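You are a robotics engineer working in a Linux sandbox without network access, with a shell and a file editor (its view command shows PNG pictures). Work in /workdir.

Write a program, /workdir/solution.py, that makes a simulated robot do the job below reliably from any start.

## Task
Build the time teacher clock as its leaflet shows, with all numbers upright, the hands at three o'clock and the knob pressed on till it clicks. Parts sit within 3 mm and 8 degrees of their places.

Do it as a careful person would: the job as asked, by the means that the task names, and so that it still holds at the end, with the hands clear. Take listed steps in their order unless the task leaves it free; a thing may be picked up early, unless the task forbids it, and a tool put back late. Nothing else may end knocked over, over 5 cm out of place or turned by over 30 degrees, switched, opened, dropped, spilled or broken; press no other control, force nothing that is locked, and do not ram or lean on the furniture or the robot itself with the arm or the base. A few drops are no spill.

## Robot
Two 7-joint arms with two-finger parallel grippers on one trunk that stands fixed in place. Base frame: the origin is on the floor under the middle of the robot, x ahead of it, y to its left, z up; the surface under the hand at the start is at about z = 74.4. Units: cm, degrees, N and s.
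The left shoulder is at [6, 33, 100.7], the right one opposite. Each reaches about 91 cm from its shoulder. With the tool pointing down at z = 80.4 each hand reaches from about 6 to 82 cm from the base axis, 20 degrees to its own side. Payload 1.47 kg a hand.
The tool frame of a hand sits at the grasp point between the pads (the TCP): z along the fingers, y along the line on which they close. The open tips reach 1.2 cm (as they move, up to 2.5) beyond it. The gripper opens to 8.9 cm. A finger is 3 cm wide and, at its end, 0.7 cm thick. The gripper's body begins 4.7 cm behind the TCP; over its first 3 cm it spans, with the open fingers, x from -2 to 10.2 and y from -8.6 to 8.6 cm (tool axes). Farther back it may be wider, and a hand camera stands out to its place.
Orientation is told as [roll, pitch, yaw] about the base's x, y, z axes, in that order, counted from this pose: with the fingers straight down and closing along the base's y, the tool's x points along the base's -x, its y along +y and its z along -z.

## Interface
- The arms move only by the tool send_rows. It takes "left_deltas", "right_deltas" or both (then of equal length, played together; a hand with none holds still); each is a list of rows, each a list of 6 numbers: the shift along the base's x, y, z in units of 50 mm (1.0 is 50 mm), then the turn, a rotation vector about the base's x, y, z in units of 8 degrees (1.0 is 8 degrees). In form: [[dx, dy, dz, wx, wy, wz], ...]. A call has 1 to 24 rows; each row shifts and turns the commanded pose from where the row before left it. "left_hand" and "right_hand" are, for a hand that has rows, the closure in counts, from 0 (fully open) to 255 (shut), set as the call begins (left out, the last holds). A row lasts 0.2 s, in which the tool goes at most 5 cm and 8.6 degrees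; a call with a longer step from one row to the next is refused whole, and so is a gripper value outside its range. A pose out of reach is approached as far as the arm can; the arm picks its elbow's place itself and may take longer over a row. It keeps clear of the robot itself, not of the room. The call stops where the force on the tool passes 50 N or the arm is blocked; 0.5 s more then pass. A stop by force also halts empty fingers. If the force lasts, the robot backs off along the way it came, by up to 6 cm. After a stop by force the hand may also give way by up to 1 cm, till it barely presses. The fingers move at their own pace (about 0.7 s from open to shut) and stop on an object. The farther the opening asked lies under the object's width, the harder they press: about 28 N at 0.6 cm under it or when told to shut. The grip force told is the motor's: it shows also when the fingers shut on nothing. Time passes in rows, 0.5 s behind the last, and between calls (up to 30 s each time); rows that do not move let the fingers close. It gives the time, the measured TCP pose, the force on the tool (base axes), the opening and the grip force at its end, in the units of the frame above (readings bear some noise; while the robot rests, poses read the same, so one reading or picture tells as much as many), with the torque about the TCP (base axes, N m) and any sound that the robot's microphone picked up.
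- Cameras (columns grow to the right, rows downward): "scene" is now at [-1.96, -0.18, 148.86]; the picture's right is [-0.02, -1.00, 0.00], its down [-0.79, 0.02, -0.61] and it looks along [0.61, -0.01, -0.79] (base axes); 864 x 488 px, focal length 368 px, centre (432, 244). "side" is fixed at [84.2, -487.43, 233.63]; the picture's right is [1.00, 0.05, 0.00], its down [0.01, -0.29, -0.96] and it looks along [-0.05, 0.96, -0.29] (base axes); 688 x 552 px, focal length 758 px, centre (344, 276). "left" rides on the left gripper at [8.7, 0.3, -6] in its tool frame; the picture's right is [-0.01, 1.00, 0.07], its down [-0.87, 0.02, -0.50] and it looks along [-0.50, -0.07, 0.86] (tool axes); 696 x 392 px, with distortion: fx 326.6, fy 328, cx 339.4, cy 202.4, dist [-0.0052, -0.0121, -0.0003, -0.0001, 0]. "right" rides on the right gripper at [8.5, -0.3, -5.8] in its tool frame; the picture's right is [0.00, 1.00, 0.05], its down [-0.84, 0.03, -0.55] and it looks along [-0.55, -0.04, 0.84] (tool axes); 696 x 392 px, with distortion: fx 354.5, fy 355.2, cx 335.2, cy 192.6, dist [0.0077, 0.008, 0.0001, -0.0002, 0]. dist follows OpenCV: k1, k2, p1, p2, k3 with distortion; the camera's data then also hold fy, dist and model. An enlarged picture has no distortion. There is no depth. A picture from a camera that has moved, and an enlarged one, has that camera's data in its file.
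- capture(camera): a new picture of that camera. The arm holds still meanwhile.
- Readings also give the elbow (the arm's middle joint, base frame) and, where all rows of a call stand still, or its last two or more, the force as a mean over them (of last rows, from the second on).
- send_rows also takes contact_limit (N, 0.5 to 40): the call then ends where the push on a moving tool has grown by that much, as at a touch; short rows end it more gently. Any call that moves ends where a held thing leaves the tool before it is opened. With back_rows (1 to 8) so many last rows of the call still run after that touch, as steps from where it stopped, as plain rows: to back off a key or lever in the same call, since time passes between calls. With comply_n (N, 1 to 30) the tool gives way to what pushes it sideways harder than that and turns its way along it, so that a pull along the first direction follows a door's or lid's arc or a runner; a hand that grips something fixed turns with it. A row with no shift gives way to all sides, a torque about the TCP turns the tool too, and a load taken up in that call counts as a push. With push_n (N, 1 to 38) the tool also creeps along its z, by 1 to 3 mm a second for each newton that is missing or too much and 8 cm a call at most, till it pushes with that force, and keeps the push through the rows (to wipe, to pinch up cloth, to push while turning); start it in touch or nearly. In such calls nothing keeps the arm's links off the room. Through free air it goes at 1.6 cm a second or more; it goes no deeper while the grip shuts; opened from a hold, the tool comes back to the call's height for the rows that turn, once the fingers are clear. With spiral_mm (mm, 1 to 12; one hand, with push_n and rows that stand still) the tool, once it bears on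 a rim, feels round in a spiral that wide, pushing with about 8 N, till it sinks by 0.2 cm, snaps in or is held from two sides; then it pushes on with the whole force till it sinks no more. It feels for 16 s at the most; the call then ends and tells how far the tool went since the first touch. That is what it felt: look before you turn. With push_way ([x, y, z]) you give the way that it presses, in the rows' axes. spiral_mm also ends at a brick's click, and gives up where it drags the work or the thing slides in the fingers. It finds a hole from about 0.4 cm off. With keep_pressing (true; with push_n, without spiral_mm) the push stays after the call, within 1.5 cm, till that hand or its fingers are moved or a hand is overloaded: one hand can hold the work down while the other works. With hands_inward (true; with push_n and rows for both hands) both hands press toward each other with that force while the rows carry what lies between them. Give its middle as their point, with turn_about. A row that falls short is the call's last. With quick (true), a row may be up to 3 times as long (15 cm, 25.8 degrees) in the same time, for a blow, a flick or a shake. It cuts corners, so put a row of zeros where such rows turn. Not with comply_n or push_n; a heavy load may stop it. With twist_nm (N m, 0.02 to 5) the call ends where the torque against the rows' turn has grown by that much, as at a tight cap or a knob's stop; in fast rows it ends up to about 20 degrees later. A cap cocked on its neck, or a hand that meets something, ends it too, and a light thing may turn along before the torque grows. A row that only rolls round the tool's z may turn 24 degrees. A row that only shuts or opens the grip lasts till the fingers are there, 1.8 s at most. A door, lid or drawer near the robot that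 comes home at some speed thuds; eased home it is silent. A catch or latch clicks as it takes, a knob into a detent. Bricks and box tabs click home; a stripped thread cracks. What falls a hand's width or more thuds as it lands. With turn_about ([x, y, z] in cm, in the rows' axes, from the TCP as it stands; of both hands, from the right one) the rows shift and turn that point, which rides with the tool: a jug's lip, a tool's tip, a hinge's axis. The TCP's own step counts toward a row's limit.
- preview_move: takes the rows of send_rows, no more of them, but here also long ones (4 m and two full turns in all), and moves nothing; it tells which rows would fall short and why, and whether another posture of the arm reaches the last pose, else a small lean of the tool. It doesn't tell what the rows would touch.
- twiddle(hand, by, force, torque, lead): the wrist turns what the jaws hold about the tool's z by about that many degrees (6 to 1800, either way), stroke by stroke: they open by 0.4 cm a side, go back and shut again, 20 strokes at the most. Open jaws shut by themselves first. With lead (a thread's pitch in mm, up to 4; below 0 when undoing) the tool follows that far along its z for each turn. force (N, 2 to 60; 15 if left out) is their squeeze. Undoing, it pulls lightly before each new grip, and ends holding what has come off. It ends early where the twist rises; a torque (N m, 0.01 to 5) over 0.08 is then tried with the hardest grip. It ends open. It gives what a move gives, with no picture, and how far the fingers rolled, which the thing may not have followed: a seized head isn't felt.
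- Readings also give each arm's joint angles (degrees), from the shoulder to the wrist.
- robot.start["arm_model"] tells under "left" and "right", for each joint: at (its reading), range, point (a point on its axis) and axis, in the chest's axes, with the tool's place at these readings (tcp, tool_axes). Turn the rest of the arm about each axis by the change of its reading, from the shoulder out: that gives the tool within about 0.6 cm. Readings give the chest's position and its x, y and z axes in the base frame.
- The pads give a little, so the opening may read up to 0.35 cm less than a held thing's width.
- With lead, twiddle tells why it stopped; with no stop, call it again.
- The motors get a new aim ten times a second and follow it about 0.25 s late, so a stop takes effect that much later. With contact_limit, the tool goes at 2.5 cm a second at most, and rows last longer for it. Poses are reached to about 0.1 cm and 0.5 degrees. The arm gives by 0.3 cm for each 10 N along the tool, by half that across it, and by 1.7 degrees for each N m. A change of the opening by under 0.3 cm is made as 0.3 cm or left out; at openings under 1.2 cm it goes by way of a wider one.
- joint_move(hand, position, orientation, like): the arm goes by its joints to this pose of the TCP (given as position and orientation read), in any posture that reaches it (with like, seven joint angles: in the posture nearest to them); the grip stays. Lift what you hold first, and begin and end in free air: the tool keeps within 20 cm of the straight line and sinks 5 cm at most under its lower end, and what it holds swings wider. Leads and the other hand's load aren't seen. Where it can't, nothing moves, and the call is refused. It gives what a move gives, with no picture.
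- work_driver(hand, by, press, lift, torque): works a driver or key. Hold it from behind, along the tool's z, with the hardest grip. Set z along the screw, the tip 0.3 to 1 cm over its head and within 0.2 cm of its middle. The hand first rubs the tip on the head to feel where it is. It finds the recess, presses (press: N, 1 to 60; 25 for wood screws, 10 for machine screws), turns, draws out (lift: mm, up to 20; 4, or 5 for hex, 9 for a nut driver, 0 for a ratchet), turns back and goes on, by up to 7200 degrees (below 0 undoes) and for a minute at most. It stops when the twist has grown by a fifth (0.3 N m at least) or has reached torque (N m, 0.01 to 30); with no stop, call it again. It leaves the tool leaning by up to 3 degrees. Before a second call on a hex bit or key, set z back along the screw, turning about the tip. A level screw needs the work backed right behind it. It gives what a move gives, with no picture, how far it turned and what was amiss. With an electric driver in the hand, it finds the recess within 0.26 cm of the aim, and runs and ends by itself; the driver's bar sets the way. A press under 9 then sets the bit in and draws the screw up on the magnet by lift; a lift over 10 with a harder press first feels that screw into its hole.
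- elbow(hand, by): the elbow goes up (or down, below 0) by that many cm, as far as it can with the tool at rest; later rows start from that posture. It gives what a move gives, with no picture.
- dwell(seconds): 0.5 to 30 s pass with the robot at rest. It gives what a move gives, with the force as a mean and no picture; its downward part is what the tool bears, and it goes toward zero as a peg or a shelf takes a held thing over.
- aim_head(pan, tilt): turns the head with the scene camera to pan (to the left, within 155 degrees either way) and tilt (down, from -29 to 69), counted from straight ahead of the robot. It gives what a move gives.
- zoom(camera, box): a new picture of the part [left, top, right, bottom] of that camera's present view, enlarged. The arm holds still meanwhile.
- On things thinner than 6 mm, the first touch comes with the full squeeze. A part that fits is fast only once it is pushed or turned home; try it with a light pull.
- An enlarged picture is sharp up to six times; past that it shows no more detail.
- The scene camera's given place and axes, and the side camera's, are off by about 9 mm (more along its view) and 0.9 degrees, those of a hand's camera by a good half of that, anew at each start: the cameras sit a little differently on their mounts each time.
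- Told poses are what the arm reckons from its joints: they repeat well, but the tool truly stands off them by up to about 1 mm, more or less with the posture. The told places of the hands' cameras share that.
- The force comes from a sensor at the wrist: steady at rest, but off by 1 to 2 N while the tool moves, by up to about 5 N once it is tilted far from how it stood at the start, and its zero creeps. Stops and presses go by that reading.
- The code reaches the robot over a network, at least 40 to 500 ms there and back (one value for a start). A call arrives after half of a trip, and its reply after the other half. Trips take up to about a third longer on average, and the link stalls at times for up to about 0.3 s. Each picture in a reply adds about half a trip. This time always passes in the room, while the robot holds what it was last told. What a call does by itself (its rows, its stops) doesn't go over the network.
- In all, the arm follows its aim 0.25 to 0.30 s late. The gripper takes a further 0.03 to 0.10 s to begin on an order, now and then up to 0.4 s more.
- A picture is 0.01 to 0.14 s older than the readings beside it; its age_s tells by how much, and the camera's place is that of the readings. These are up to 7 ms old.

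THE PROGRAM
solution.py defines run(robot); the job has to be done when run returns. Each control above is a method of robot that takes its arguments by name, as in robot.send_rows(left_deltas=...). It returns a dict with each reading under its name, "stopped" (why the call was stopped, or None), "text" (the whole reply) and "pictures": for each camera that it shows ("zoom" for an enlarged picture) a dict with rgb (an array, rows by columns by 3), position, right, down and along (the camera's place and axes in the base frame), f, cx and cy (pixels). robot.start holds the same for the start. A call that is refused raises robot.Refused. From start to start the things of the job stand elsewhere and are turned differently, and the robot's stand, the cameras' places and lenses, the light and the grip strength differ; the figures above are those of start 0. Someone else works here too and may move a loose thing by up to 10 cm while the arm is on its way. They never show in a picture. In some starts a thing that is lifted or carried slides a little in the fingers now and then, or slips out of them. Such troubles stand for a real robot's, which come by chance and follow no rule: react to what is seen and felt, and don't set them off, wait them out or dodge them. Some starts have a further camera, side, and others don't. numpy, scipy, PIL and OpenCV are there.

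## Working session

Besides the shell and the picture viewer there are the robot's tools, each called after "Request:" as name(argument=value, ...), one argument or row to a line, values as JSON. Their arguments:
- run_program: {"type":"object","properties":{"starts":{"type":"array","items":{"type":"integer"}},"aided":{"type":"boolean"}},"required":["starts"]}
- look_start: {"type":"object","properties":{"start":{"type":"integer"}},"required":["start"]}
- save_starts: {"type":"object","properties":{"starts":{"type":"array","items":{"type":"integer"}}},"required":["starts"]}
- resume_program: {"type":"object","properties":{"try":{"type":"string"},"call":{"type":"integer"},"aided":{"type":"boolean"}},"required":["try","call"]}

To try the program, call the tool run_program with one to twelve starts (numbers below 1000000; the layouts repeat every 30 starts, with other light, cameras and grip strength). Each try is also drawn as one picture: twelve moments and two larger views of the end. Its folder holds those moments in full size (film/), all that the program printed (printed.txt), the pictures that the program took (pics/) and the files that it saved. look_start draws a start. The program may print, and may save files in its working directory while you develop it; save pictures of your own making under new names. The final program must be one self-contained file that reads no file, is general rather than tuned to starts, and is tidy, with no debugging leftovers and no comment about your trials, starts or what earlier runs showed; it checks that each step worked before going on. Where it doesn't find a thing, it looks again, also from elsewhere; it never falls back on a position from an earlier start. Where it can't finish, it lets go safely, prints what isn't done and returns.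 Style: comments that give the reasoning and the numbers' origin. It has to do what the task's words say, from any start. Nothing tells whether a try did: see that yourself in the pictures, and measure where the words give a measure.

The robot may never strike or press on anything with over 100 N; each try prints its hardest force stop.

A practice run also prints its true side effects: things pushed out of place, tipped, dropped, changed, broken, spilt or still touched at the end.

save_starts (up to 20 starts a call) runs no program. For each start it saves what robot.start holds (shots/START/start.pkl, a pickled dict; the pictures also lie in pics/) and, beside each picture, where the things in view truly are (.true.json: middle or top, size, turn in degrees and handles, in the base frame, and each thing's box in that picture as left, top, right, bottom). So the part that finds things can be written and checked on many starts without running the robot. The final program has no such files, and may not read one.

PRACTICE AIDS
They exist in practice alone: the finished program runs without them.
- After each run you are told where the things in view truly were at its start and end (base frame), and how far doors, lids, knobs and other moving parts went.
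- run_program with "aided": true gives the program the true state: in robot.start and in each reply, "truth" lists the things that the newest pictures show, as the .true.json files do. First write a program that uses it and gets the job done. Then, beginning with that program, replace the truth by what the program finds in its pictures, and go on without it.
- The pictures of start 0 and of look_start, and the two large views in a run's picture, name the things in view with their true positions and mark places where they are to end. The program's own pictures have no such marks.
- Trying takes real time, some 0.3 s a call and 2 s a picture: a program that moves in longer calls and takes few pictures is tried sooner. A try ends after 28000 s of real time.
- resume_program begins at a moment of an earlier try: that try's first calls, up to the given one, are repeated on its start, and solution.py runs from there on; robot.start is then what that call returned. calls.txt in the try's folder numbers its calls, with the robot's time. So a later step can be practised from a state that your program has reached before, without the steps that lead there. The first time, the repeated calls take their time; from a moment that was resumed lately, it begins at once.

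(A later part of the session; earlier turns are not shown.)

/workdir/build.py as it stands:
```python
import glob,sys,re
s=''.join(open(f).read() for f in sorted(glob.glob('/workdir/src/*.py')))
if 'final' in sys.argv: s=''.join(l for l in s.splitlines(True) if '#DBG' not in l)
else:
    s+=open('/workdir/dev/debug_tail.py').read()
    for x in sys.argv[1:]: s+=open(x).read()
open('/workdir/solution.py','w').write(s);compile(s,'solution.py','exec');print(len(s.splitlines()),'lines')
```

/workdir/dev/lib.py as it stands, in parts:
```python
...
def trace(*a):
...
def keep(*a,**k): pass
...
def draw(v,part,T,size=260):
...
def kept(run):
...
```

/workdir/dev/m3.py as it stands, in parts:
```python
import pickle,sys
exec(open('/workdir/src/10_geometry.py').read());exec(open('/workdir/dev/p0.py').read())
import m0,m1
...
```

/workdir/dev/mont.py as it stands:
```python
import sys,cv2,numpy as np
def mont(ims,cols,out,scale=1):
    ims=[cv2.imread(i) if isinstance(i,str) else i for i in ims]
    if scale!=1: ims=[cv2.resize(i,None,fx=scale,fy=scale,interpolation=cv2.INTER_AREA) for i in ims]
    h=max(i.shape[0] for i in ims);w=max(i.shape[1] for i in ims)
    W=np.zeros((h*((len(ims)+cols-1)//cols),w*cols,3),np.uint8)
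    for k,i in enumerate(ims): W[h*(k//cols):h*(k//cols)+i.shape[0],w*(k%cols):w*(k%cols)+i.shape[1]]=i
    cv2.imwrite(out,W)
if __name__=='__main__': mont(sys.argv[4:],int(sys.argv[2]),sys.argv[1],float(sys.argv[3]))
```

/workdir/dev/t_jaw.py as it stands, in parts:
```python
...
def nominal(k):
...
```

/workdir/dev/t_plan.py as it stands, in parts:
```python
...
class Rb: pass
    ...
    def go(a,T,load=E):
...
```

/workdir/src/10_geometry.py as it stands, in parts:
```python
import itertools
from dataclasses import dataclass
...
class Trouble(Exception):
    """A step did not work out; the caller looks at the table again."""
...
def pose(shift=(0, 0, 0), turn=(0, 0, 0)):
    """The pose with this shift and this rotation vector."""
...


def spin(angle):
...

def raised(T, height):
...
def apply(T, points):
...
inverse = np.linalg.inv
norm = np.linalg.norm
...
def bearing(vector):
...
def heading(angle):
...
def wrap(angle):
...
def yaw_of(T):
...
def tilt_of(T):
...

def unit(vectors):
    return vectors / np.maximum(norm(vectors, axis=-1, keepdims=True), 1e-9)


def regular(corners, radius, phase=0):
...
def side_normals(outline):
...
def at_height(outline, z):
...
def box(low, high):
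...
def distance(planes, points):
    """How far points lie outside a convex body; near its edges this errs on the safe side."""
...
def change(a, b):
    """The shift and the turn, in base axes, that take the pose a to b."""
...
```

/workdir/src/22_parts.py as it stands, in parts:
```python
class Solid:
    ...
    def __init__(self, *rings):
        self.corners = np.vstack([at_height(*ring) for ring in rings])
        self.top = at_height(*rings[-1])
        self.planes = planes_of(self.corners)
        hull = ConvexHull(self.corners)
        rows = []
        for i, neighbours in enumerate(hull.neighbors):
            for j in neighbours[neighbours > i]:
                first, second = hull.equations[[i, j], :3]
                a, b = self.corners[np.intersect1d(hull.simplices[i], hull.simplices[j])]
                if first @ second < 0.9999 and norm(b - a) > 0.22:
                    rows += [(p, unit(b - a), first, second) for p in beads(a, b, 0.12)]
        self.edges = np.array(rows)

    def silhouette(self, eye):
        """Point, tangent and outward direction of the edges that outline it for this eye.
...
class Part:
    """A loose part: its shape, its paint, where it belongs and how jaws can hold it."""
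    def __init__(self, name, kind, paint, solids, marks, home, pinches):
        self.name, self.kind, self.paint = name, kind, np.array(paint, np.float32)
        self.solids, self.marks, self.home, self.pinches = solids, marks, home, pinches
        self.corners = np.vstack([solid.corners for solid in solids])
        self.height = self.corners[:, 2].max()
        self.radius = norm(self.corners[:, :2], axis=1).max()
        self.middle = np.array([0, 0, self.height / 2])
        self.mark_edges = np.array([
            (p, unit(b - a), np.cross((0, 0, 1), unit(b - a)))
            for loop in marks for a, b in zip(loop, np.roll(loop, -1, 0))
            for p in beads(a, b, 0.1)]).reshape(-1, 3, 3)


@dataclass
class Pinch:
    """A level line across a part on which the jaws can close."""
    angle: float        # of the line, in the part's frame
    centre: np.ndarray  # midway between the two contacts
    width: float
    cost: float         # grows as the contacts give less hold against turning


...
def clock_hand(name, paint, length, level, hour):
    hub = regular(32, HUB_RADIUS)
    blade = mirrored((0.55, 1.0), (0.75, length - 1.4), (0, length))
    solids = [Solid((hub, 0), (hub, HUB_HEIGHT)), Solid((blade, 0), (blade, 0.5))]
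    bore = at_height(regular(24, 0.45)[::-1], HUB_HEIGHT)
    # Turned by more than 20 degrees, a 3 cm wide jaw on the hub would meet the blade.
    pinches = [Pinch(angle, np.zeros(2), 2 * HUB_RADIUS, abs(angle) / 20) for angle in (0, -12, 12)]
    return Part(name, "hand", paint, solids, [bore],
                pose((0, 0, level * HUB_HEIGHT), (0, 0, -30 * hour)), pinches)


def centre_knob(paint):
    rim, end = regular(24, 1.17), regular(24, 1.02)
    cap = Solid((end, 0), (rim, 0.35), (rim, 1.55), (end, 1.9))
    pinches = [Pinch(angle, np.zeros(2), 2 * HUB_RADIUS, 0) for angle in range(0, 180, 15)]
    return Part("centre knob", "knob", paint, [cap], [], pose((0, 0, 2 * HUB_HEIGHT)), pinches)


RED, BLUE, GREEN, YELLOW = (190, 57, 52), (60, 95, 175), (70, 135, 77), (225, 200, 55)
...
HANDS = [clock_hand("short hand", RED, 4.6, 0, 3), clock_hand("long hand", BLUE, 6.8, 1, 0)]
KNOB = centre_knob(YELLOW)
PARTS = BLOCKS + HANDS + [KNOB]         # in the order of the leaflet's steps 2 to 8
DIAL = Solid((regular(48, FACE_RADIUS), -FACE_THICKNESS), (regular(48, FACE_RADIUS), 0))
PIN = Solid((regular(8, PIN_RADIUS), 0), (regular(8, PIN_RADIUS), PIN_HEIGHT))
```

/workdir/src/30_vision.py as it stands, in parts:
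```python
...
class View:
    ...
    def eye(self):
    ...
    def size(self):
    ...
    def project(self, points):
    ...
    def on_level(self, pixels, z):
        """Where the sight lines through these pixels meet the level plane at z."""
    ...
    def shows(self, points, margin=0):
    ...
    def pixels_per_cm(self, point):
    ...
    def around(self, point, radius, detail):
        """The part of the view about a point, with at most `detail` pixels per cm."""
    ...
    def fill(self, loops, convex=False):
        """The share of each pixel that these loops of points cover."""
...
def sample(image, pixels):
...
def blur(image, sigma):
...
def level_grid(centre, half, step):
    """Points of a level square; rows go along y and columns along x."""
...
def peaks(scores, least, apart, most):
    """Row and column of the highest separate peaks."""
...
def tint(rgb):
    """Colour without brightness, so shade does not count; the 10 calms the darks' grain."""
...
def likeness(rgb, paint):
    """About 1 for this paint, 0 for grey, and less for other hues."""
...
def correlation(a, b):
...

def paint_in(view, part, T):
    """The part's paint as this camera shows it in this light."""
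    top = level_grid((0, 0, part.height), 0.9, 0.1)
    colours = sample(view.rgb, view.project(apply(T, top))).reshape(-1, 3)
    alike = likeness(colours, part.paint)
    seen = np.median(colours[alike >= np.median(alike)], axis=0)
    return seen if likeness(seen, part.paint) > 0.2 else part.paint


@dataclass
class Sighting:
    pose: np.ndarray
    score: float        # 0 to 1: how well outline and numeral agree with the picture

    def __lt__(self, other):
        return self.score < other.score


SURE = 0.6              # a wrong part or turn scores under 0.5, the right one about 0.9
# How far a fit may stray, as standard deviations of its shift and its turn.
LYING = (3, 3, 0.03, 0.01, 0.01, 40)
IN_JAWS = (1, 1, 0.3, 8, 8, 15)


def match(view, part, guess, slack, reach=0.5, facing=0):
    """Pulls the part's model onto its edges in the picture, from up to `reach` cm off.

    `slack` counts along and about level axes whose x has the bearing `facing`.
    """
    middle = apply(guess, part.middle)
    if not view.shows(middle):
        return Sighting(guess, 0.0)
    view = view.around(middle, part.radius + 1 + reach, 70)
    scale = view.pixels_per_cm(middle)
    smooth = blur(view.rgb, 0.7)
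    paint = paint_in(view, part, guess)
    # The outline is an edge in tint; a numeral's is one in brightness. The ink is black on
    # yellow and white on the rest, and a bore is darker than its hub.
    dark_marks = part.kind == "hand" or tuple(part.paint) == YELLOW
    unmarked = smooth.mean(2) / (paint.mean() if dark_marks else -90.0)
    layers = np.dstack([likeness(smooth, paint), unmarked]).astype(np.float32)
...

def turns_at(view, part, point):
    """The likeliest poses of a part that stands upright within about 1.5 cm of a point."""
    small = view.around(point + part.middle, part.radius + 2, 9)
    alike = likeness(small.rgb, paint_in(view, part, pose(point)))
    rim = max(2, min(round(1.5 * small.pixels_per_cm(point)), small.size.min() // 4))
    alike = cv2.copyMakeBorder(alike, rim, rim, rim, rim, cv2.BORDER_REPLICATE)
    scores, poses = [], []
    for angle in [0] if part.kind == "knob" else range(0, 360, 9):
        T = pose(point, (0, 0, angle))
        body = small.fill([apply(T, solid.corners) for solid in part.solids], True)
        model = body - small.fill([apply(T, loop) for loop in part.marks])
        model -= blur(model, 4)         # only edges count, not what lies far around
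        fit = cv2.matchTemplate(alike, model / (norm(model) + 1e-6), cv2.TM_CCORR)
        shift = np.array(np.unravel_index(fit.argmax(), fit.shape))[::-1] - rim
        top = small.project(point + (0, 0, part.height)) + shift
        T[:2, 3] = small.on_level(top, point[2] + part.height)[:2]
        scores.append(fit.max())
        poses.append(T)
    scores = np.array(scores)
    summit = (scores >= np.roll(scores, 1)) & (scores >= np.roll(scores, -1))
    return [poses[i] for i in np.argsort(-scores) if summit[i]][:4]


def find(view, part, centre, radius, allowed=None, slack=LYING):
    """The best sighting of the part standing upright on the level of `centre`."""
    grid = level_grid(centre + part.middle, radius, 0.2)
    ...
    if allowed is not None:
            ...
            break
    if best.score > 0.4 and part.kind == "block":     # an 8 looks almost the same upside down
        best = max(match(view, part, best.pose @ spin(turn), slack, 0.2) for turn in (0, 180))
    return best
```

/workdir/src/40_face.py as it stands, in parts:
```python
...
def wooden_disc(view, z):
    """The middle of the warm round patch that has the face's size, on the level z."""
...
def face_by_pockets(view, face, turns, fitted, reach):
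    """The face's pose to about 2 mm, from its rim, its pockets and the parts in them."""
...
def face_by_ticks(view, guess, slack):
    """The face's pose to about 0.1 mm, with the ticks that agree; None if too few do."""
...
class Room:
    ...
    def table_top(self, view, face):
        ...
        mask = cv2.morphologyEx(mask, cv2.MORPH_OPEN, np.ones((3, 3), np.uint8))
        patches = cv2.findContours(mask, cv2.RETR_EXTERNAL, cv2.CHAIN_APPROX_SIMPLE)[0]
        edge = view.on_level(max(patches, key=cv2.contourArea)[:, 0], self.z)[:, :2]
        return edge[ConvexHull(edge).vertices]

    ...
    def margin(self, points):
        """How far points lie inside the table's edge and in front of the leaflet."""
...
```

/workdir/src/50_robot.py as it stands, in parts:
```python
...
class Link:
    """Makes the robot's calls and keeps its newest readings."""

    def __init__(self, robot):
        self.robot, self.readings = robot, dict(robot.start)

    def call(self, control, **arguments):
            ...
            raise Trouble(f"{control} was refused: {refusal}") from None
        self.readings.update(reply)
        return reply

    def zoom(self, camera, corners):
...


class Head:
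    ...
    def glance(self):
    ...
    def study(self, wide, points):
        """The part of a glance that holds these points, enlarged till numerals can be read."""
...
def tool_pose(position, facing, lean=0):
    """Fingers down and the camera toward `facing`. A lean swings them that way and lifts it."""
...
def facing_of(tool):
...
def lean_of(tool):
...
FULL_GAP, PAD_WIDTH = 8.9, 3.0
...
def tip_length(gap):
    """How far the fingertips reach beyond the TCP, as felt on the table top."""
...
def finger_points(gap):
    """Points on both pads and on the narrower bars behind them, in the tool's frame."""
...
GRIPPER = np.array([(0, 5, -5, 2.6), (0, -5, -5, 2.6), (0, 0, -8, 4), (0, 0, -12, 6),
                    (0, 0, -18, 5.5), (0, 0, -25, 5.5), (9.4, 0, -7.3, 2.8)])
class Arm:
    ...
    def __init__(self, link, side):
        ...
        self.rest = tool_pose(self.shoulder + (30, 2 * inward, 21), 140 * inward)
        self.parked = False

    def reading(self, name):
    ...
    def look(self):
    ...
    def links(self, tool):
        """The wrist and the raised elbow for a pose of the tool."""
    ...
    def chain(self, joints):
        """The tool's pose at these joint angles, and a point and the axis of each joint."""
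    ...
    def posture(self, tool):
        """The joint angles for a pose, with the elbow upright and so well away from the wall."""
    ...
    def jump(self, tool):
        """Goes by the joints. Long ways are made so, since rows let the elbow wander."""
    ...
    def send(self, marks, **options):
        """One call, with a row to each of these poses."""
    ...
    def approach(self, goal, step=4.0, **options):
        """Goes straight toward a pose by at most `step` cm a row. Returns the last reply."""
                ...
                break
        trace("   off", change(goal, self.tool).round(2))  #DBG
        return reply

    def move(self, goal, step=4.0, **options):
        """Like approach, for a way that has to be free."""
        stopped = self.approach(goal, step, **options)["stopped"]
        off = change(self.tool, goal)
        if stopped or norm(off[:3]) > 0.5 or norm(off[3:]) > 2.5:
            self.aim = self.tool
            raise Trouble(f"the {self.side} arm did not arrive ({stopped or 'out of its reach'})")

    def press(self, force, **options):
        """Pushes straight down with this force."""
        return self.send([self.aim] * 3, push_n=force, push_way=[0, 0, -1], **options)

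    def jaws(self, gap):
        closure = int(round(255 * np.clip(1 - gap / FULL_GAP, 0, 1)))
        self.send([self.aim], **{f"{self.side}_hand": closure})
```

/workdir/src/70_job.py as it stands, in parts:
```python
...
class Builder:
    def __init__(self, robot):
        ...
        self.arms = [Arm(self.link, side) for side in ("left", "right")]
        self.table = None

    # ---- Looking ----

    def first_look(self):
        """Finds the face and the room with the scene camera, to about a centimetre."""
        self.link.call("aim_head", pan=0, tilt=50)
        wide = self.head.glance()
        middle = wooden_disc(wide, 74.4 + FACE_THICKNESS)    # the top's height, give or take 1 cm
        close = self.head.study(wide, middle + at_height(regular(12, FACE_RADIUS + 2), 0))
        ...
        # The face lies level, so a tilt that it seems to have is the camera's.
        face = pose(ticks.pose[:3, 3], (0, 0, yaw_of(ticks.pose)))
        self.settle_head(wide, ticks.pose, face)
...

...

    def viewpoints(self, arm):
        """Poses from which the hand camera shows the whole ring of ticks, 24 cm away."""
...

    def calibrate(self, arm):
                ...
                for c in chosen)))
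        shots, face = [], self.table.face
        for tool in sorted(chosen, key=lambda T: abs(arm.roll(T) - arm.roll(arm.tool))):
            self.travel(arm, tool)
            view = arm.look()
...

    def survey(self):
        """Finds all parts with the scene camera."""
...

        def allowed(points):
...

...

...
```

```bash
cd /workdir/dev && cat > t_tmp.py <<'E'
from t_jaw import *
ims=[]
for r,n in ((0,2),(0,3),(6,9),(6,11),(16,10),(16,3)):
    k=[k for k in kept(f'015_start{r}') if k['tag']=='jaws' and k['part'] is PARTS[n-1]][0]
    tool=k['tool'];N=tool@nominal(k);f=facing_of(tool)
    s=match(k['view'],k['part'],N,(0.5, 0.01, 0.02, 0.1, .1, .1),facing=f)
    k['view'].rgb=255*(k['view'].rgb/255)**.7
    ims.append(draw(k['view'],k['part'],s.pose,440))
mont(ims,3,'/workdir/pics/a.png')
E
python3 t_tmp.py
```

```text
(no output)
```

View /workdir/pics/a.png

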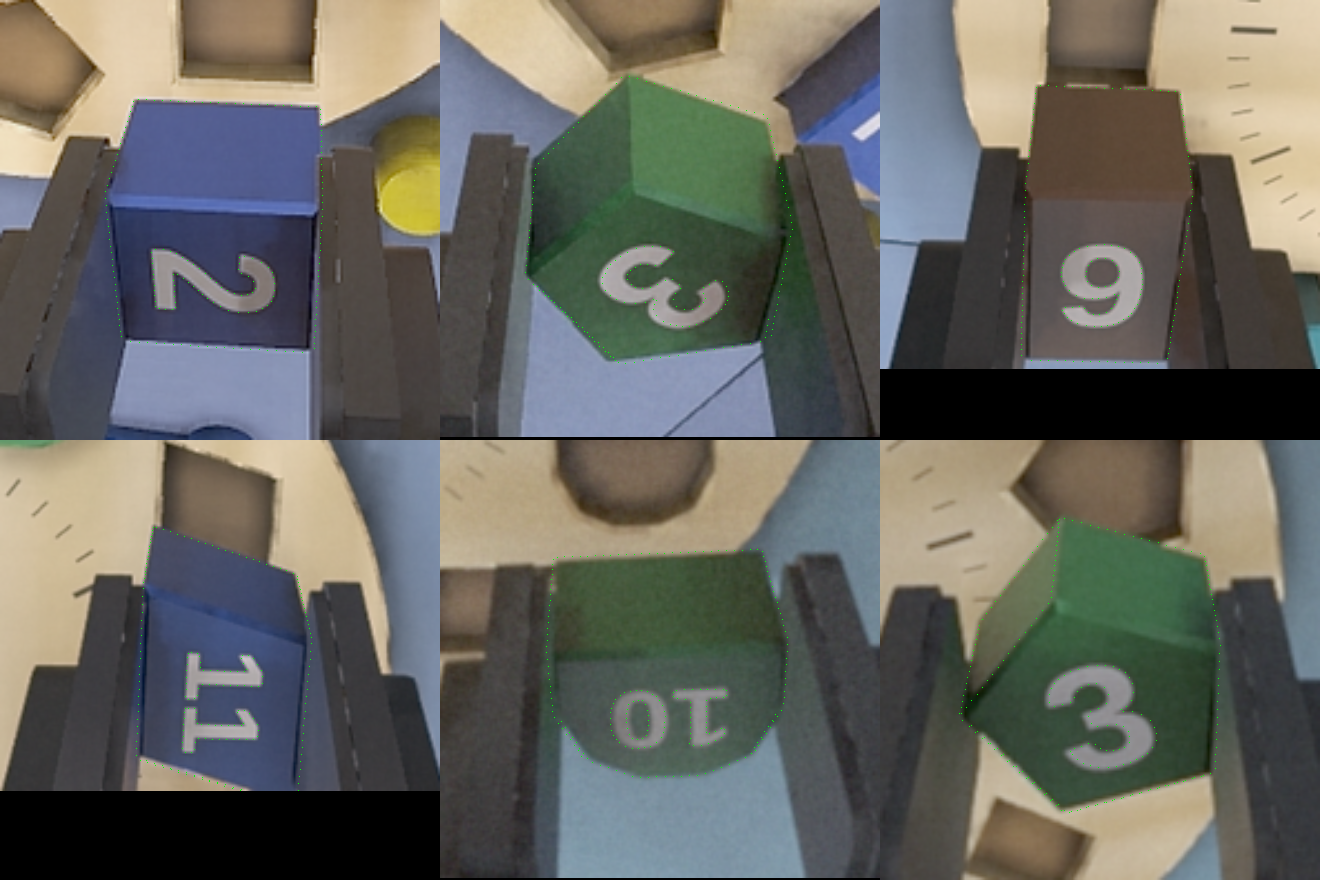

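```bash
cd /workdir && cp -r src src_v1 && python3 - <<'E'
s=open('src/30_vision.py').read()
a=s.index('def paint_in');b=s.index('def turns_at')
new='''def paint_in(view, part, T):
    """The part's paint as this camera shows it in this light."""
    patch = level_grid(apply(T, part.middle) + (0, 0, 0.5), 0.9, 0.1)
    colours = sample(view.rgb, view.project(patch)).reshape(-1, 3)
    alike = likeness(colours, part.paint)
    seen = np.median(colours[alike >= np.median(alike)], axis=0)
    return seen if likeness(seen, part.paint) > 0.2 else part.paint


class Edges:
    """The edges near a part in one view, to be compared with the part's model."""

    def __init__(self, view, part, guess, reach, sunk):
        middle = apply(guess, part.middle)
        self.view, self.part, self.sunk = view.around(middle, part.radius + 1 + reach, 70), part, sunk
        self.scale = self.view.pixels_per_cm(middle)
        smooth, paint = blur(self.view.rgb, 0.7), paint_in(self.view, part, guess)
        # The outline is an edge in tint; a numeral's is one in brightness. The ink is black on
        # yellow and white on the rest, and a bore is darker than what is around it.
        dark_marks = part.kind == "hand" or tuple(part.paint) == YELLOW
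        self.unmarked = smooth.mean(2) / (paint.mean() if dark_marks else -90.0)
        self.layers = np.dstack([likeness(smooth, paint), self.unmarked]).astype(np.float32)
        self.smooth = smooth

    def marks_show(self, T):
        sight = unit(apply(inverse(T), self.view.eye) - self.part.marks[0][0])
        return sight[2] * (-1 if self.part is KNOB else 1) > 0.25

    def beads(self, T):
        """Points on the model's edges that this view should show, and the layer of each."""
        view, part = self.view, self.part
        edges = [solid.silhouette(apply(inverse(T), view.eye)) for solid in part.solids]
        if len(edges) == 2:             # where hub and blade overlap there is no outline
            for i, other in enumerate(part.solids[::-1]):
                cover = blur(view.fill([apply(T, other.corners)], True), 1)
                edges[i] = edges[i][sample(cover, view.project(apply(T, edges[i][:, :1])))[:, 0] < 0.1]
        marks = part.mark_edges if self.marks_show(T) else part.mark_edges[:0]
        point, tangent, outward = np.vstack(edges + [marks]).transpose(1, 0, 2)
        point[:, 2] = np.maximum(point[:, 2], self.sunk)
        return point, tangent, outward, np.repeat([0, 1], [len(point) - len(marks), len(marks)])

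    def offsets(self, T, span):
        """How many pixels each bead lies from the clearest edge within `span` across it."""
        view, (point, tangent, outward, layer) = self.view, self.beads(T)
        pixel, each = view.project(apply(T, point)), np.arange(len(point))
        across = unit(view.project(apply(T, point + 0.01 * tangent)) - pixel)[:, ::-1] * (1, -1)
        out = view.project(apply(T, point + 0.01 * outward)) - pixel
        across *= np.sign((across * out).sum(1, keepdims=True))
        steps = np.arange(-round(3 * span) - 3, round(3 * span) + 4) / 3
        lines, steps = pixel[:, None] + steps[:, None] * across[:, None], steps[3:-3]
        values, colours = sample(self.layers, lines)[each, :, layer], sample(self.smooth, lines)
        drop = values[:, :-6] - values[:, 6:]
        best = (drop * (1 - 0.4 * (steps / span) ** 2)).argmax(1)
        clear = np.clip(drop[each, best] / 0.08 - 0.3, 0, 1) * view.shows(apply(T, point), 2)
        # Blur carries a bright ground's tint into dark paint; the plain colours change in place.
        near = np.exp(-((steps - steps[best, None]) / NEAR) ** 2)
        best = (norm(colours[:, :-6] - colours[:, 6:], axis=2) * near).argmax(1)
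        return point, across, steps[best], clear, layer

    def pull(self, placed, x, reach):
        """Rows of how a bead moves with x, its offset, its weight and the span, all in cm."""
        span = max(2.5, max(0.06, reach) * self.scale)
        point, across, off, clear, _ = self.offsets(placed(x), span)
        pixels = [self.view.project(apply(placed(x + 0.001 * e), point)) for e in np.eye(7, 6)]
        slopes = ((pixels[:6] - pixels[6]) * across).sum(2).T / 0.001
        return np.c_[slopes, off, clear * self.scale, np.full(len(off), span)] / self.scale

    def agreement(self, T):
        """How well the outline agrees with the picture, and how well the marks do."""
        view, part, near = self.view, self.part, max(1.5, 0.05 * self.scale)
        _, _, off, clear, layer = self.offsets(T, 2.5 * near)
        outline = float(np.mean((clear * (abs(off) <= near))[layer == 0]))
        top = view.fill([apply(T, part.solids[0].top * (0.9, 0.9, 1))]) > 0.99
        if part.kind != "block" or not self.marks_show(T) or not top.any():
            return outline, 0.0
        ink = blur(view.fill([apply(T, loop) for loop in part.marks]), 1.1)
        return outline, max(0.0, correlation(ink[top], -self.unmarked[top]))


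NEAR = 3.0
@dataclass
class Sighting:
    pose: np.ndarray
    score: float        # 0 to 1: how well outline and numeral agree with the picture

    def __lt__(self, other):
        return self.score < other.score


SURE = 0.6              # a wrong part or turn scores under 0.5, the right one about 0.9
# How far a fit may stray, as standard deviations of its shift and its turn.
LYING = (3, 3, 0.01, 0.01, 0.01, 40)


def match(views, part, guess, slack=LYING, reach=0.5, facing=0, sunk=0):
    """Pulls the part's model onto its edges in the pictures, from up to `reach` cm off.

    `slack` counts along and about level axes whose x has the bearing `facing`. The lowest
    `sunk` cm of the part are hidden in a pocket.
    """
    middle = apply(guess, part.middle)
    pictures = [Edges(view, part, guess, reach, sunk) for view in views if view.shows(middle)]
    if not pictures:
        return Sighting(guess, 0.0)
    frame = pose(middle, (0, 0, facing))
    start = inverse(frame) @ guess

    def placed(x):
        return frame @ pose(x[:3], x[3:]) @ start

    x, slack = np.zeros(6), np.array(slack, float)
    for narrowing in (1, 0.7, 0.5, 0.3, 0.2, 0.1, 0.05):
        rows = np.vstack([edges.pull(placed, x, reach * narrowing) for edges in pictures])
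        slopes, (off, clear, span), step = rows[:, :6], rows[:, 6:].T, np.zeros(6)
        for tolerance in (span, span / 2, span / 3, span / 4):
            # Neighbouring beads err together, so each counts as good to 1 mm only.
            weight = clear / (1 + ((off - slopes @ step) / tolerance) ** 2) / 0.1 ** 2
            step = np.linalg.solve(slopes.T * weight @ slopes + np.diag(slack ** -2),
                                   slopes.T @ (weight * off) - x / slack ** 2)
        x += step
    outline, numeral = np.array([edges.agreement(placed(x)) for edges in pictures]).T
    if part.kind == "block":
        return Sighting(placed(x), outline.mean() ** 0.5 * numeral.max() ** 2)
    return Sighting(placed(x), outline.mean())


'''
s=s[:a]+new+s[b:].replace('match(view,','match([view],')
open('src/30_vision.py','w').write(s)
s=open('src/22_parts.py').read()
s=s.replace('''    return Part("centre knob", "knob", paint, [cap], [], pose''','''    bore = at_height(regular(24, 0.45)[::-1], 0)
    return Part("centre knob", "knob", paint, [cap], [bore], pose''')
open('src/22_parts.py','w').write(s)
E
cd dev && cat > t_tmp.py <<'E'
from t_jaw import *
import lib
KK=[k for r in (0,2,6,16) for k in kept(f'015_start{r}')]
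for near in (0.1,1.5,2.2,3,5):
    lib.NEAR=near
    R=[];P=[];H=[];t=time.time()
    for k in KK:
        if k['part'].kind!='block': continue
        if k['tag']=='jaws' and k['part'] is not PARTS[6]:
            tool=k['tool'];N=tool@nominal(k);f=facing_of(tool);lv=spin(-f)
            s=match([k['view']],k['part'],N,(0.5, 0.5, 0.005, 0.1, .1, 10),facing=f,reach=.3)
            s1=match([k['view']],k['part'],N,(0.5, 0.02, 0.005, 0.1, .1, .2),facing=f,reach=.3)
            s2=match([k['view']],k['part'],s1.pose,(0.5, 0.02, 1, 0.1, .1, .2),facing=f,reach=.2)
            s3=match([k['view']],k['part'],s1.pose,(0.5, 0.02, 1, 0.1, 10, .2),facing=f,reach=.2)
            c=change(lv@N,lv@s.pose);c2=change(lv@N,lv@s2.pose);c3=change(lv@N,lv@s3.pose)
            R.append([s.score,c[0],c[1],c[5],c2[0],c2[2],c3[0],c3[2],c3[4]])
        if k['tag']=='pick':
            s=match([k['view']],k['part'],k['pose']);s2=match([k['view']],k['part'],s.pose,(1,1,1,.01,.01,10),reach=.2)
            if s.score>.5:P.append([s.score,s2.pose[2,3]-s.pose[2,3]])
        if k['tag']=='home':
            s=match([k['view']],k['part'],k['pose'],sunk=.75);c=change(k['pose'],s.pose);H.append([s.score,norm(c[:2]),c[5]])
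    print(near,round(time.time()-t))
    for X in (R,P,H): print('   ',np.mean(X,0).round(2),np.std(X,0).round(2))
print(np.array(H).T.round(2))
E
python3 t_tmp.py
```

```text
0.1 4
    [ 0.67  0.01 -0.01  0.07 -0.1  -0.11 -0.06 -0.11 -0.96] [0.11 0.05 0.02 1.47 0.1  0.11 0.12 0.11 1.25]
    [ 0.95 -0.09] [0.04 0.14]
    [0.81 0.07 0.12] [0.08 0.03 1.21]
1.5 4
    [ 0.72  0.01 -0.01  0.12 -0.06 -0.08 -0.04 -0.08 -0.87] [0.1  0.05 0.02 1.19 0.06 0.07 0.08 0.08 0.91]
    [ 0.96 -0.05] [0.03 0.09]
    [0.82 0.07 0.09] [0.07 0.03 1.13]
2.2 4
    [ 0.75  0.01 -0.01  0.16 -0.05 -0.07 -0.02 -0.07 -0.83] [0.1  0.05 0.02 1.09 0.05 0.06 0.07 0.07 0.84]
    [ 0.96 -0.02] [0.03 0.08]
    [0.81 0.07 0.05] [0.07 0.03 1.04]
3 5
    [ 0.76  0.01 -0.    0.19 -0.04 -0.06 -0.02 -0.06 -0.77] [0.1  0.05 0.02 1.11 0.05 0.06 0.05 0.06 0.77]
    [0.95 0.01] [0.04 0.08]
    [0.79 0.07 0.05] [0.06 0.03 1.06]
5 5
    [ 0.76  0.01 -0.    0.14 -0.03 -0.05 -0.01 -0.05 -0.74] [0.11 0.05 0.02 1.1  0.05 0.05 0.05 0.05 0.75]
    [0.92 0.05] [0.04 0.1 ]
    [ 0.76  0.07 -0.03] [0.06 0.03 1.12]
[[ 0.76  0.84  0.75  0.69  0.7   0.76  0.76  0.7   0.79  0.82  0.67  0.78  0.85  0.73  0.77  0.75  0.83  0.76  0.8   0.83  0.77  0.7   0.73  0.73  0.76  0.71  0.69  0.64  0.73  0.64  0.73  0.9
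   0.79  0.75  0.76  0.77  0.86  0.72  0.72  0.75  0.81  0.84]
 [ 0.06  0.05  0.05  0.01  0.07  0.06  0.05  0.06  0.08  0.08  0.08  0.03  0.11  0.05  0.09  0.05  0.06  0.02  0.11  0.12  0.04  0.06  0.07  0.05  0.13  0.05  0.02  0.08  0.05  0.07  0.09  0.12
   0.06  0.07  0.01  0.08  0.13  0.06  0.09  0.02  0.1   0.12]
 [-2.19 -1.25  0.48 -1.8  -0.11  2.5   1.26  0.65  0.4   0.34  0.66 -0.67 -0.12 -0.6  -1.05  0.95  2.93 -1.5  -0.92  1.52  0.47  0.03 -0.89 -0.54  0.22  0.16  1.28  0.94  1.46  0.43 -1.26 -1.09
  -0.2  -2.   -0.22  0.33 -0.34  0.26 -0.79 -1.67  0.43  0.28]]
```

```bash
cd /workdir && python3 - <<'E'
s=open('src/30_vision.py').read()
s=s.replace('NEAR = 3.0\n','').replace('/ NEAR)','/ 3)')
s=s.replace('''    def marks_show(self, T):
        sight = unit(apply(inverse(T), self.view.eye) - self.part.marks[0][0])
        return sight[2] * (-1 if self.part is KNOB else 1) > 0.25

''','')
s=s.replace("marks = part.mark_edges if self.marks_show(T) else part.mark_edges[:0]","marks = part.mark_edges if part.marks_show(T, view.eye) else part.mark_edges[:0]")
a=s.index('    def agreement');b=s.index('@dataclass\nclass Sighting')
s=s[:a]+'''    def agreement(self, T):
        """How well the outline agrees with the picture, and the marks, if they face this way."""
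        view, part, near = self.view, self.part, max(1.5, 0.05 * self.scale)
        _, _, off, clear, layer = self.offsets(T, 2.5 * near)
        outline = float(np.mean((clear * (abs(off) <= near))[layer == 0]))
        end = at_height(0.9 * part.solids[0].top, part.marks[0][0, 2])
        inside = view.fill([apply(T, end)]) > 0.99
        if not part.marks_show(T, view.eye) or not inside.any():
            return outline, None
        ink = blur(view.fill([apply(T, loop) for loop in part.marks]), 1.1)
        return outline, max(0.0, correlation(ink[inside], -self.unmarked[inside]))


'''+s[b:]
s=s.replace('''LYING = (3, 3, 0.01, 0.01, 0.01, 40)
''','''LYING, TUMBLED = (3, 3, 0.01, 0.01, 0.01, 40), (3, 3, 0.5, 15, 15, 40)
''')
a=s.index('    outline, numeral = np.array')
s=s[:a]+'''    outlines, marks = zip(*[edges.agreement(placed(x)) for edges in pictures])
    score, marks = np.mean(outlines), [mark for mark in marks if mark is not None]
    if part.kind == "block":    # without its numeral, a block is at best half known
        score = score ** 0.5 * max(marks) ** 2 if marks else score / 2
    elif part is KNOB and marks:    # only the bore tells the knob's ends apart
        score += (max(marks) - 0.6) / 2
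    return Sighting(placed(x), score)


def patches(views, part, centre, radius, heights, allowed):
    """The middles of patches of the part's paint that are 2 to 3 cm wide, the clearest first."""
    grids = np.array([level_grid(centre + (0, 0, height), radius, 0.2) for height in heights])
    spots = np.zeros(grids.shape[:3])
    for (level, grid), view in itertools.product(enumerate(grids), views):
        alike = likeness(blur(sample(view.rgb, view.project(grid)), 0.8), part.paint)
        spots[level] += (blur(alike, 3.5) - blur(alike, 12)) * view.shows(grid) / len(views)
    spots[spots > 0] *= allowed(grids[spots > 0])
    return [grids[spots[:, row, column].argmax(), row, column]
            for row, column in peaks(spots.max(0), 0.06, 10, 9)]


def turns_at(view, part, middle, rest):
    """The likeliest poses of a part that rests on one of its faces within 1.5 cm of a point."""
    small = view.around(middle, part.radius + 2, 9)
    alike = likeness(small.rgb, paint_in(view, part, middle))
    rim = max(2, min(round(1.5 * small.pixels_per_cm(middle)), small.size.min() // 4))
    alike = cv2.copyMakeBorder(alike, rim, rim, rim, rim, cv2.BORDER_REPLICATE)
    scores, poses = [], []
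    for angle in range(0, 360, 9):
        T = pose(middle, (0, 0, angle)) @ rest @ pose(-part.middle)
        model = small.fill([apply(T, solid.corners) for solid in part.solids], True)
        if part.marks_show(T, view.eye):
            model -= small.fill([apply(T, loop) for loop in part.marks])
        model -= blur(model, 4)         # only edges count, not what lies far around
        fit = cv2.matchTemplate(alike, model / (norm(model) + 1e-6), cv2.TM_CCORR)
        shift = np.array(np.unravel_index(fit.argmax(), fit.shape))[::-1] - rim
        scores.append(fit.max())
        poses.append(pose(small.on_level(small.project(middle) + shift, middle[2]) - middle) @ T)
    scores = np.array(scores)
    crest = (scores >= np.roll(scores, 1)) & (scores >= np.roll(scores, -1))
    return [poses[i] for i in np.argsort(-scores) if crest[i]][:4]


def find(view, part, centre, radius, allowed):
    """The best sighting of the part standing upright on the level of `centre`."""
    best = Sighting(pose(centre), 0.0)
    for middle in patches([view], part, centre, radius, [part.middle[2]], allowed):
        for guess in turns_at(view, part, middle, np.eye(4)):
            best = max(best, match([view], part, guess))
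        if best.score > 0.8:
            break
    if best.score > 0.4 and part.kind == "block":     # an 8 looks almost the same upside down
        best = max(match([view], part, best.pose @ spin(turn), reach=0.2) for turn in (0, 180))
    return best


def any_way_up(views, part, middle):
    """The best sighting of a part that may lie on any face, or lean on something."""
    best = max(match(views, part, guess, TUMBLED)
               for rest in part.rests for guess in turns_at(views[0], part, middle, rest))
    # Outlines repeat around a part and from its other end, where the marks do not.
    twins = [pose(part.middle, (0, flip, 0)) @ pose(-part.middle, (0, 0, turn))
             for flip in (0, 180) for turn in range(0, 360, 15 if part.kind == "block" else 360)]
    return max(match(views, part, best.pose @ twin, TUMBLED) for twin in twins)


'''
s=s.replace('''def paint_in(view, part, T):''','def paint_in(view, part, middle):').replace('level_grid(apply(T, part.middle) + (0, 0, 0.5), 0.9, 0.1)','level_grid(middle + (0, 0, 0.5), 0.9, 0.1)')
s=s.replace('''    def __init__(self, view, part, guess, reach, sunk):
        middle = apply(guess, part.middle)
        self.view, self.part, self.sunk = view.around(middle, part.radius + 1 + reach, 70), part, sunk
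        self.scale = self.view.pixels_per_cm(middle)
        smooth, paint = blur(self.view.rgb, 0.7), paint_in(self.view, part, guess)
''','''    def __init__(self, view, part, middle, reach, sunk):
        self.view = view.around(middle, part.radius + 1 + reach, 70)
        self.part, self.sunk, self.scale = part, sunk, self.view.pixels_per_cm(middle)
        self.smooth, paint = blur(self.view.rgb, 0.7), paint_in(self.view, part, middle)
''').replace('''        self.unmarked = smooth.mean(2) / (paint.mean() if dark_marks else -90.0)
        self.layers = np.dstack([likeness(smooth, paint), self.unmarked]).astype(np.float32)
        self.smooth = smooth
''','''        self.unmarked = self.smooth.mean(2) / (paint.mean() if dark_marks else -90.0)
        self.layers = np.dstack([likeness(self.smooth, paint), self.unmarked]).astype(np.float32)
''').replace("Edges(view, part, guess, reach, sunk)","Edges(view, part, middle, reach, sunk)")
open('src/30_vision.py','w').write(s)

s=open('src/22_parts.py').read()
s=s.replace("        self.top = at_height(*rings[-1])\n","        self.top = rings[-1][0]\n")
s=s.replace('''            for p in beads(a, b, 0.1)]).reshape(-1, 3, 3)
''','''            for p in beads(a, b, 0.1)])
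        # The turns that leave it standing, stand it on its head, or lay it on a side.
        sides = side_normals(solids[0].top) if kind == "block" else [(1, 0), (-1, 0)]
        self.rests = [np.eye(4), pose(turn=(0, 180, 0))]
        self.rests += [pose(turn=(-90 * y, 90 * x, 0)) for x, y in sides]

    def marks_show(self, T, eye):
        """Whether the marks face an eye. The knob has its bore below; all others are on top."""
        sight = unit(apply(inverse(T), eye) - self.marks[0][0])
        return sight[2] * (-1 if self.kind == "knob" else 1) > 0.25
''')
s=s.replace('''    return Part(name, "hand", paint, solids, [bore],
                pose((0, 0, level * HUB_HEIGHT), (0, 0, -30 * hour)), pinches)
''','''    home = pose((0, 0, level * HUB_HEIGHT), (0, 0, -30 * hour))
    part = Part(name, "hand", paint, solids, [bore], home, pinches)
    part.by_the_blade = Pinch(0, np.array([0, length - 1.4]), 1.5, 0)
    return part
''')
open('src/22_parts.py','w').write(s)

s=open('src/40_face.py').read()
s=s.replace('''        patches = cv2.findContours(mask, cv2.RETR_EXTERNAL, cv2.CHAIN_APPROX_SIMPLE)[0]
        edge = view.on_level(max(patches, key''','''        regions = cv2.findContours(mask, cv2.RETR_EXTERNAL, cv2.CHAIN_APPROX_SIMPLE)[0]
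        edge = view.on_level(max(regions, key''')
open('src/40_face.py','w').write(s)

s=open('src/50_robot.py').read()
s=s.replace('''    """Makes the robot's calls and keeps its newest readings."""''','''    """Makes the robot's calls; keeps its newest readings and the sounds that it has heard."""''')
s=s.replace("self.robot, self.readings = robot, dict(robot.start)",'self.robot, self.readings, self.sounds = robot, dict(robot.start), ""')
s=s.replace("        self.readings.update(reply)\n",'        self.readings.update(reply)\n        self.sounds += str(reply.get("heard", ""))\n')
a=s.index('    def move(self');b=s.index('    def jaws')
s=s[:a]+'''    def move(self, goal, step=4.0, **options):
        """Like approach, for a way that has to be free."""
        stopped = self.approach(goal, step, **options)["stopped"]
        off = change(self.tool, goal)
        if stopped or norm(off[:3]) > 0.5 or norm(off[3:]) > 2.5:
            self.aim = self.tool
            raise Trouble(f"the {self.side} arm did not arrive ({stopped or 'out of its reach'})")

    def press(self, force, offsets, **options):
        """Pushes straight down with this force while the tool goes through these offsets."""
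        marks = [pose(offset) @ self.aim for offset in offsets]
        self.send(marks, push_n=float(np.clip(force, 1, 38)), push_way=[0, 0, -1], **options)
        self.pushed = True

    def lift_to(self, z):
        """Goes straight up."""
        if self.pushed:     # the commanded pose lies deeper than the tool, till that comes free
            self.approach(raised(self.aim, max(4.0, z - self.aim[2, 3])), 2.5)
            self.aim, self.pushed = self.tool, False
        if z - self.aim[2, 3] > 0.3:
            self.move(raised(self.aim, z - self.aim[2, 3]), 2.5)

    def grips(self):
        return self.gap > 0.3 and self.reading("finger_force") > 5

'''+s[b:]
s=s.replace("        self.parked = False\n","        self.parked = self.pushed = False\n")
s=s.replace('''        trace("   off", change(goal, self.tool).round(2))  #DBG\n''','')
open('src/50_robot.py','w').write(s)
E
cat > src/60_plan.py <<'E'
# --------------------------------------------------------------------------
# Planning: which arm holds a part how, and by which way it goes
# --------------------------------------------------------------------------

CARRY_HEIGHT = FACE_THICKNESS + PIN_HEIGHT + 1.2    # of a part over the table: clear of the pin
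PICK_PLAY, RELEASE_PLAY = 1.0, 0.6                  # how much wider than a part the jaws open
# Fingers that point down reach 72 cm from the shoulder; leaning out by 45 degrees, 87 cm.
# Leaning back by more than 15 degrees would bring the camera down among the parts.
LEANS, WIDE_LEANS = (0, 8, -8, 15, -15, 22, 30, 37, 45), (-15, 0, 15, 30, 45, 54)


@dataclass
class Hold:
    arm: Arm
    part: Part
    width: float
    grip: np.ndarray        # the tool's pose in the part's frame
    cost: float
    exact: bool = True      # if not, the part may turn as the jaws close on it

    def firm(self):
        """Whether the jaws press on something of the part's width; the pads give a little."""
        spare = self.arm.gap - self.width
        return self.arm.grips() and (-0.4 < spare < 0.25 or not self.exact)


@dataclass
class Move:
    """A part goes in this hold to a seat, in the face's frame, or to a spot on the table."""
    cost: float
    hold: Hold
    seat: np.ndarray = None
    spot: np.ndarray = None

    def __lt__(self, other):
        return self.cost < other.cost


def pinching(point, facing, lean, width):
    """The tool's pose with the lowest edge of its pads at a point's height, on both sides of it.

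    A leaning pad bears with its low corner. That corner moves in, right to the point at 45
    degrees, so that the patch of contact stays centred.
    """
    turned, edge = tool_pose((0, 0, 0), facing, lean), -np.sign(lean) * PAD_WIDTH / 2
    corner = point + heading(facing) * edge * (1 - abs(lean) / 45)
    return pose(corner - apply(turned, (edge, 0, tip_length(width)))) @ turned


def holds_of(part, arms, pinches):
    """All ways to pinch the upright part. The tool can only lean about its closing line."""
    # The fingertips stay just over the face, or the table, when the part is home.
    foot = {"block": POCKET_DEPTH + 0.3, "hand": 0.2, "knob": 0.55}[part.kind]
    holds = []
    for pinch, side, lean in itertools.product(pinches, (90, -90), LEANS):
        grip = pinching(np.r_[pinch.centre, foot], pinch.angle + side, lean, pinch.width)
        cost = pinch.cost + (lean / 25 if lean > 0 else -lean / 12)
        holds += [Hold(arm, part, pinch.width, grip, cost + 0.1 * arm.parked) for arm in arms]
    return holds


def rough_holds(part, T, arms):
    """Ways to get hold of a part in any pose, along any level line that does not wedge it out."""
    holds = []
    for facing in range(0, 360, 10):
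        corners = apply(spin(-facing) @ T, part.solids[0].corners)
        width, line = np.ptp(corners[:, 1]), corners[:, 1]
        contacts = corners[line < line.min() + 0.15], corners[line > line.max() - 0.15]
        first = np.maximum(contacts[0].min(0), contacts[1].min(0))
        last = np.minimum(contacts[0].max(0), contacts[1].max(0))
        skew = norm(np.maximum(first - last, 0)[[0, 2]]) / width
        if skew > 0.45:
            continue
        for lean, aside, deep in itertools.product(WIDE_LEANS, (0, -0.8, 0.8), (0.9, 0.4)):
            point = apply(spin(facing), (first + last) / 2 + (aside, 0, -deep))
            point[2] = max(point[2], corners[:, 2].min() + 0.25)
            if aside == 0 or abs(lean) < 20:
                grip = inverse(T) @ pinching(point, facing, lean, width)
                cost = 5 * skew + 0.7 * width + abs(aside) - 2 * deep + abs(lean) / 60
                holds += [Hold(arm, part, width, grip, cost, exact=False) for arm in arms]
    return holds


class Table:
    """What is known to lie where."""

    def __init__(self, room, face):
        self.room, self.face = room, face
        self.loose, self.fitted = {}, {}    # poses in the base frame, and in the face's frame
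        # After a failure the costs are shaken, so that the same hold is not tried again and again.
        self.shake, self.dice = 0.0, np.random.default_rng(0)

    def places(self):
        return {**self.loose, **{part: self.face @ seat for part, seat in self.fitted.items()}}

    def forget(self, part):
        self.loose.pop(part, None)
        self.fitted.pop(part, None)

    def unclaimed(self, part):
        """A test for points over the table that no other known part takes up."""
        taken = [apply(T, solid.corners.mean(0)) for other, T in self.places().items()
                 if other is not part for solid in other.solids]

        def test(points):
            free = [norm(points[:, :2] - middle[:2], axis=1) > 1.6 for middle in taken]
            return np.all(free + [self.room.margin(points) > 0], axis=0)

        return test

    def above(self, hold, T):
        """The tool's pose when it carries the part right over the pose T."""
        lowest = apply(T, hold.part.corners)[:, 2].min()
        return raised(T @ hold.grip, max(1.0, self.room.z + CARRY_HEIGHT - lowest))

    def room_to_spare(self, arm, tool, load=np.empty((0, 3))):
        """How far the arm and its load stay from the wall and the leaflet."""
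        wrist, elbow = arm.links(tool)
        bare = np.vstack([box((-1.5, -3.5, 0), (1.5, 3.5, 2.5)), load])
        hand = apply(tool, np.vstack([GRIPPER[:, :3], bare]))
        points = np.vstack([np.linspace(wrist, elbow, 4), hand])
        radii = np.r_[[6] * 4, GRIPPER[:, 3], np.zeros(len(bare))]
        # The wall is only known by the table's edge, so it gets 2 cm more.
        room = np.minimum(distance(self.room.wall, points) - 2, distance(self.room.leaflet, points))
        return (room - radii).min()

    def crowding(self, points, part):
        """0 where the fingers about a part have ample room; infinite where they have none."""
        bodies = [(self.face, PIN), (self.face, DIAL)]
        for other, T in self.places().items():
            if norm(T[:2, 3] - points[0, :2]) < 14:
                bodies += [(T, solid) for solid in other.solids if solid is not part.solids[0]]
        play = np.array([distance(solid.planes, apply(inverse(T), points)).min()
                         for T, solid in bodies])
        return np.inf if play.min() < 0.08 else 3 * np.maximum(0, 0.45 - play).sum()

    def effort(self, hold, T, opening):
        """How awkward it is to have a part at T in this hold; infinite if it cannot be done."""
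        tool, above = T @ hold.grip, self.above(hold, T)
        strain = max(hold.arm.strain(tool), hold.arm.strain(above))
        if strain == np.inf:
            return np.inf
        spare = min(self.room_to_spare(hold.arm, tool), self.room_to_spare(hold.arm, above))
        if spare < 0.5:
            return np.inf
        fingers = apply(tool, finger_points(hold.width + opening))
        return strain + max(0, 2.5 - spare) / 2 + self.crowding(fingers, hold.part)

    def usable(self, holds, T, opening):
        """The holds that work for a part at T as (cost, hold), the best first."""
        rated = [(hold.cost + self.effort(hold, T, opening) + self.shake * self.dice.random(), hold)
                 for hold in holds]
        return sorted([entry for entry in rated if entry[0] < np.inf], key=lambda entry: entry[0])

    def route(self, arm, joints, goal, load):
        """Poses by which joint moves lead from these joint angles to the goal, or None.

        The joints turn evenly, so the tool swings in an arc. Where that comes near the room, or
        takes a load past the table's edge, the hand first draws back toward the robot. Where the
        arc sags or soars, it is split in the middle.
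        """
        ends = (arm.chain(joints)[0], goal)
        least = min(2.2, *(self.room_to_spare(arm, T, load) for T in ends)) - 0.3
        hanging = np.vstack([finger_points(4), load])
        draws = [[(0, [])], [(0, [])]]
        for options, T in zip(draws, ends):
            ways = (bearing(arm.shoulder * (1, 0.75, 1) - T[:3, 3]), 180 - 15 * np.sign(T[1, 3]))
            for (rank, way), by in itertools.product(enumerate(ways), (8, 16, 24)):
                drawn = pose(by * heading(way)) @ T
                if arm.strain(drawn) < np.inf and self.room_to_spare(arm, drawn, load) > least:
                    options.append((by + rank, [drawn]))
        for out, back in sorted(itertools.product(*draws), key=lambda two: two[0][0] + two[1][0]):
            path, ahead, first = [], out[1] + back[1] + [goal], joints
            while len(path + ahead) < 9:
                last = arm.posture(ahead[0])
                swing = np.array([arm.chain(q)[0] for q in np.linspace(first, last, 21)])
                lows = np.array([apply(T, hanging)[:, 2].min() for T in swing])
                floor = min(lows[0], lows[-1], self.room.z + CARRY_HEIGHT + 1)
                if lows.min() < floor - 0.3 or lows.max() > max(lows[0], lows[-1]) + 3:
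                    ahead.insert(0, raised(swing[10], (lows[0] + lows[-1]) / 2 + 0.7 - lows[10]))
                    continue
                inside = self.room.margin(swing[:, :3, 3])
                if (min(self.room_to_spare(arm, T, load) for T in swing) < least
                        or len(load) and inside.min() < min(2, inside[0] - 1)):
                    break
                path, first = path + [ahead.pop(0)], last
                if not ahead:
                    return path
        return None

    def free_spots(self, part, arm):
        """Places with room for the part and the fingers, as (cost, place), the handiest first."""
        spots = level_grid((52, 0, self.room.z), 48, 3).reshape(-1, 3)
        room = np.minimum(self.room.margin(spots),
                          norm(spots[:, :2] - self.face[:2, 3], axis=1) - FACE_RADIUS)
        for other, T in self.loose.items():
            if other is not part:
                corners = apply(T, other.corners)[:, :2]
                room = np.minimum(room, norm(spots[:, None, :2] - corners, axis=2).min(1))
        room -= max(part.radius + 1.5, 4.5)
        span = norm(spots[:, :2] - arm.shoulder[:2], axis=1)
        costs = (norm(spots - self.loose[part][:3, 3], axis=1) / 60 + np.maximum(2 - room, 0) / 5
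                 + np.maximum(abs(span - 52) - 16, 0) / 4)
        return [(costs[i], spots[i]) for i in np.argsort(costs) if room[i] > 0]

    def plan(self, part, arms):
        """The next move toward a loose part's home: right there if one hold serves both ends."""
        holds, source = holds_of(part, arms, part.pinches), self.loose[part]
        picks = self.usable(holds, source, PICK_PLAY) if tilt_of(source) < 1 else []
        if not picks:
            return self.rescue(part, arms)
        seats = [part.home @ spin(turn) for turn in (range(0, 360, 90) if part is KNOB else [0])]
        best = min(Move(cost + self.effort(hold, self.face @ seat, RELEASE_PLAY), hold, seat=seat)
                   for cost, hold in picks[:80] for seat in seats)
        if best.cost < np.inf:
            return best
        return self.stopover(part, picks, self.usable(holds, self.face @ part.home, RELEASE_PLAY))

    def stopover(self, part, picks, finishes):
        """A move to a pose on the table from which another hold can take the part home."""
        if not finishes:
            raise Trouble(f"the {part.name}'s place is out of reach")
        best = Move(np.inf, None)
        for detour, spot in self.free_spots(part, finishes[0][1].arm):
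            if picks[0][0] + finishes[0][0] + detour > best.cost - 0.3:
                break
            for turn in range(-180, 180, 30):
                T = pose(spot, (0, 0, yaw_of(self.loose[part]) + turn))
                onward = min(cost + self.effort(hold, T, PICK_PLAY) for cost, hold in finishes[:6])
                for cost, hold in picks[:8] if onward < best.cost else ():
                    cost += onward + detour + abs(turn) / 900 + self.effort(hold, T, RELEASE_PLAY)
                    best = min(best, Move(cost, hold, spot=T))
        if best.hold is None:
            raise Trouble(f"there is no place to change the grip on the {part.name}")
        return best

    def rescue(self, part, arms):
        """A move that brings a fallen, far or hemmed-in part into the open, or else a neighbour.

        The hand changes its lean on the way, which turns the part up by as much as 69 degrees.
        Let go like that, a part that lay on its side tips onto its foot, and one that stood on
        its head onto its side.
        """
        def apart(other):
            return norm(self.loose[other][:3, 3] - self.loose[part][:3, 3])

        for moved in sorted((p for p in self.loose if apart(p) < p.radius + 6), key=apart):
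            source, choices = self.loose[moved], []
            for cost, hold in self.usable(rough_holds(moved, source, arms), source, PICK_PLAY):
                tilt, lean = min((tilt_of(tool_pose((0, 0, 0), 0, lean) @ inverse(hold.grip)), lean)
                                 for lean in WIDE_LEANS)
                choices.append((cost + tilt / 8, hold, lean))
            for cost, hold, lean in sorted(choices, key=lambda choice: choice[0])[:12]:
                best = min(self.landings(hold, lean), default=Move(np.inf, None))
                if best.cost < np.inf:
                    return best
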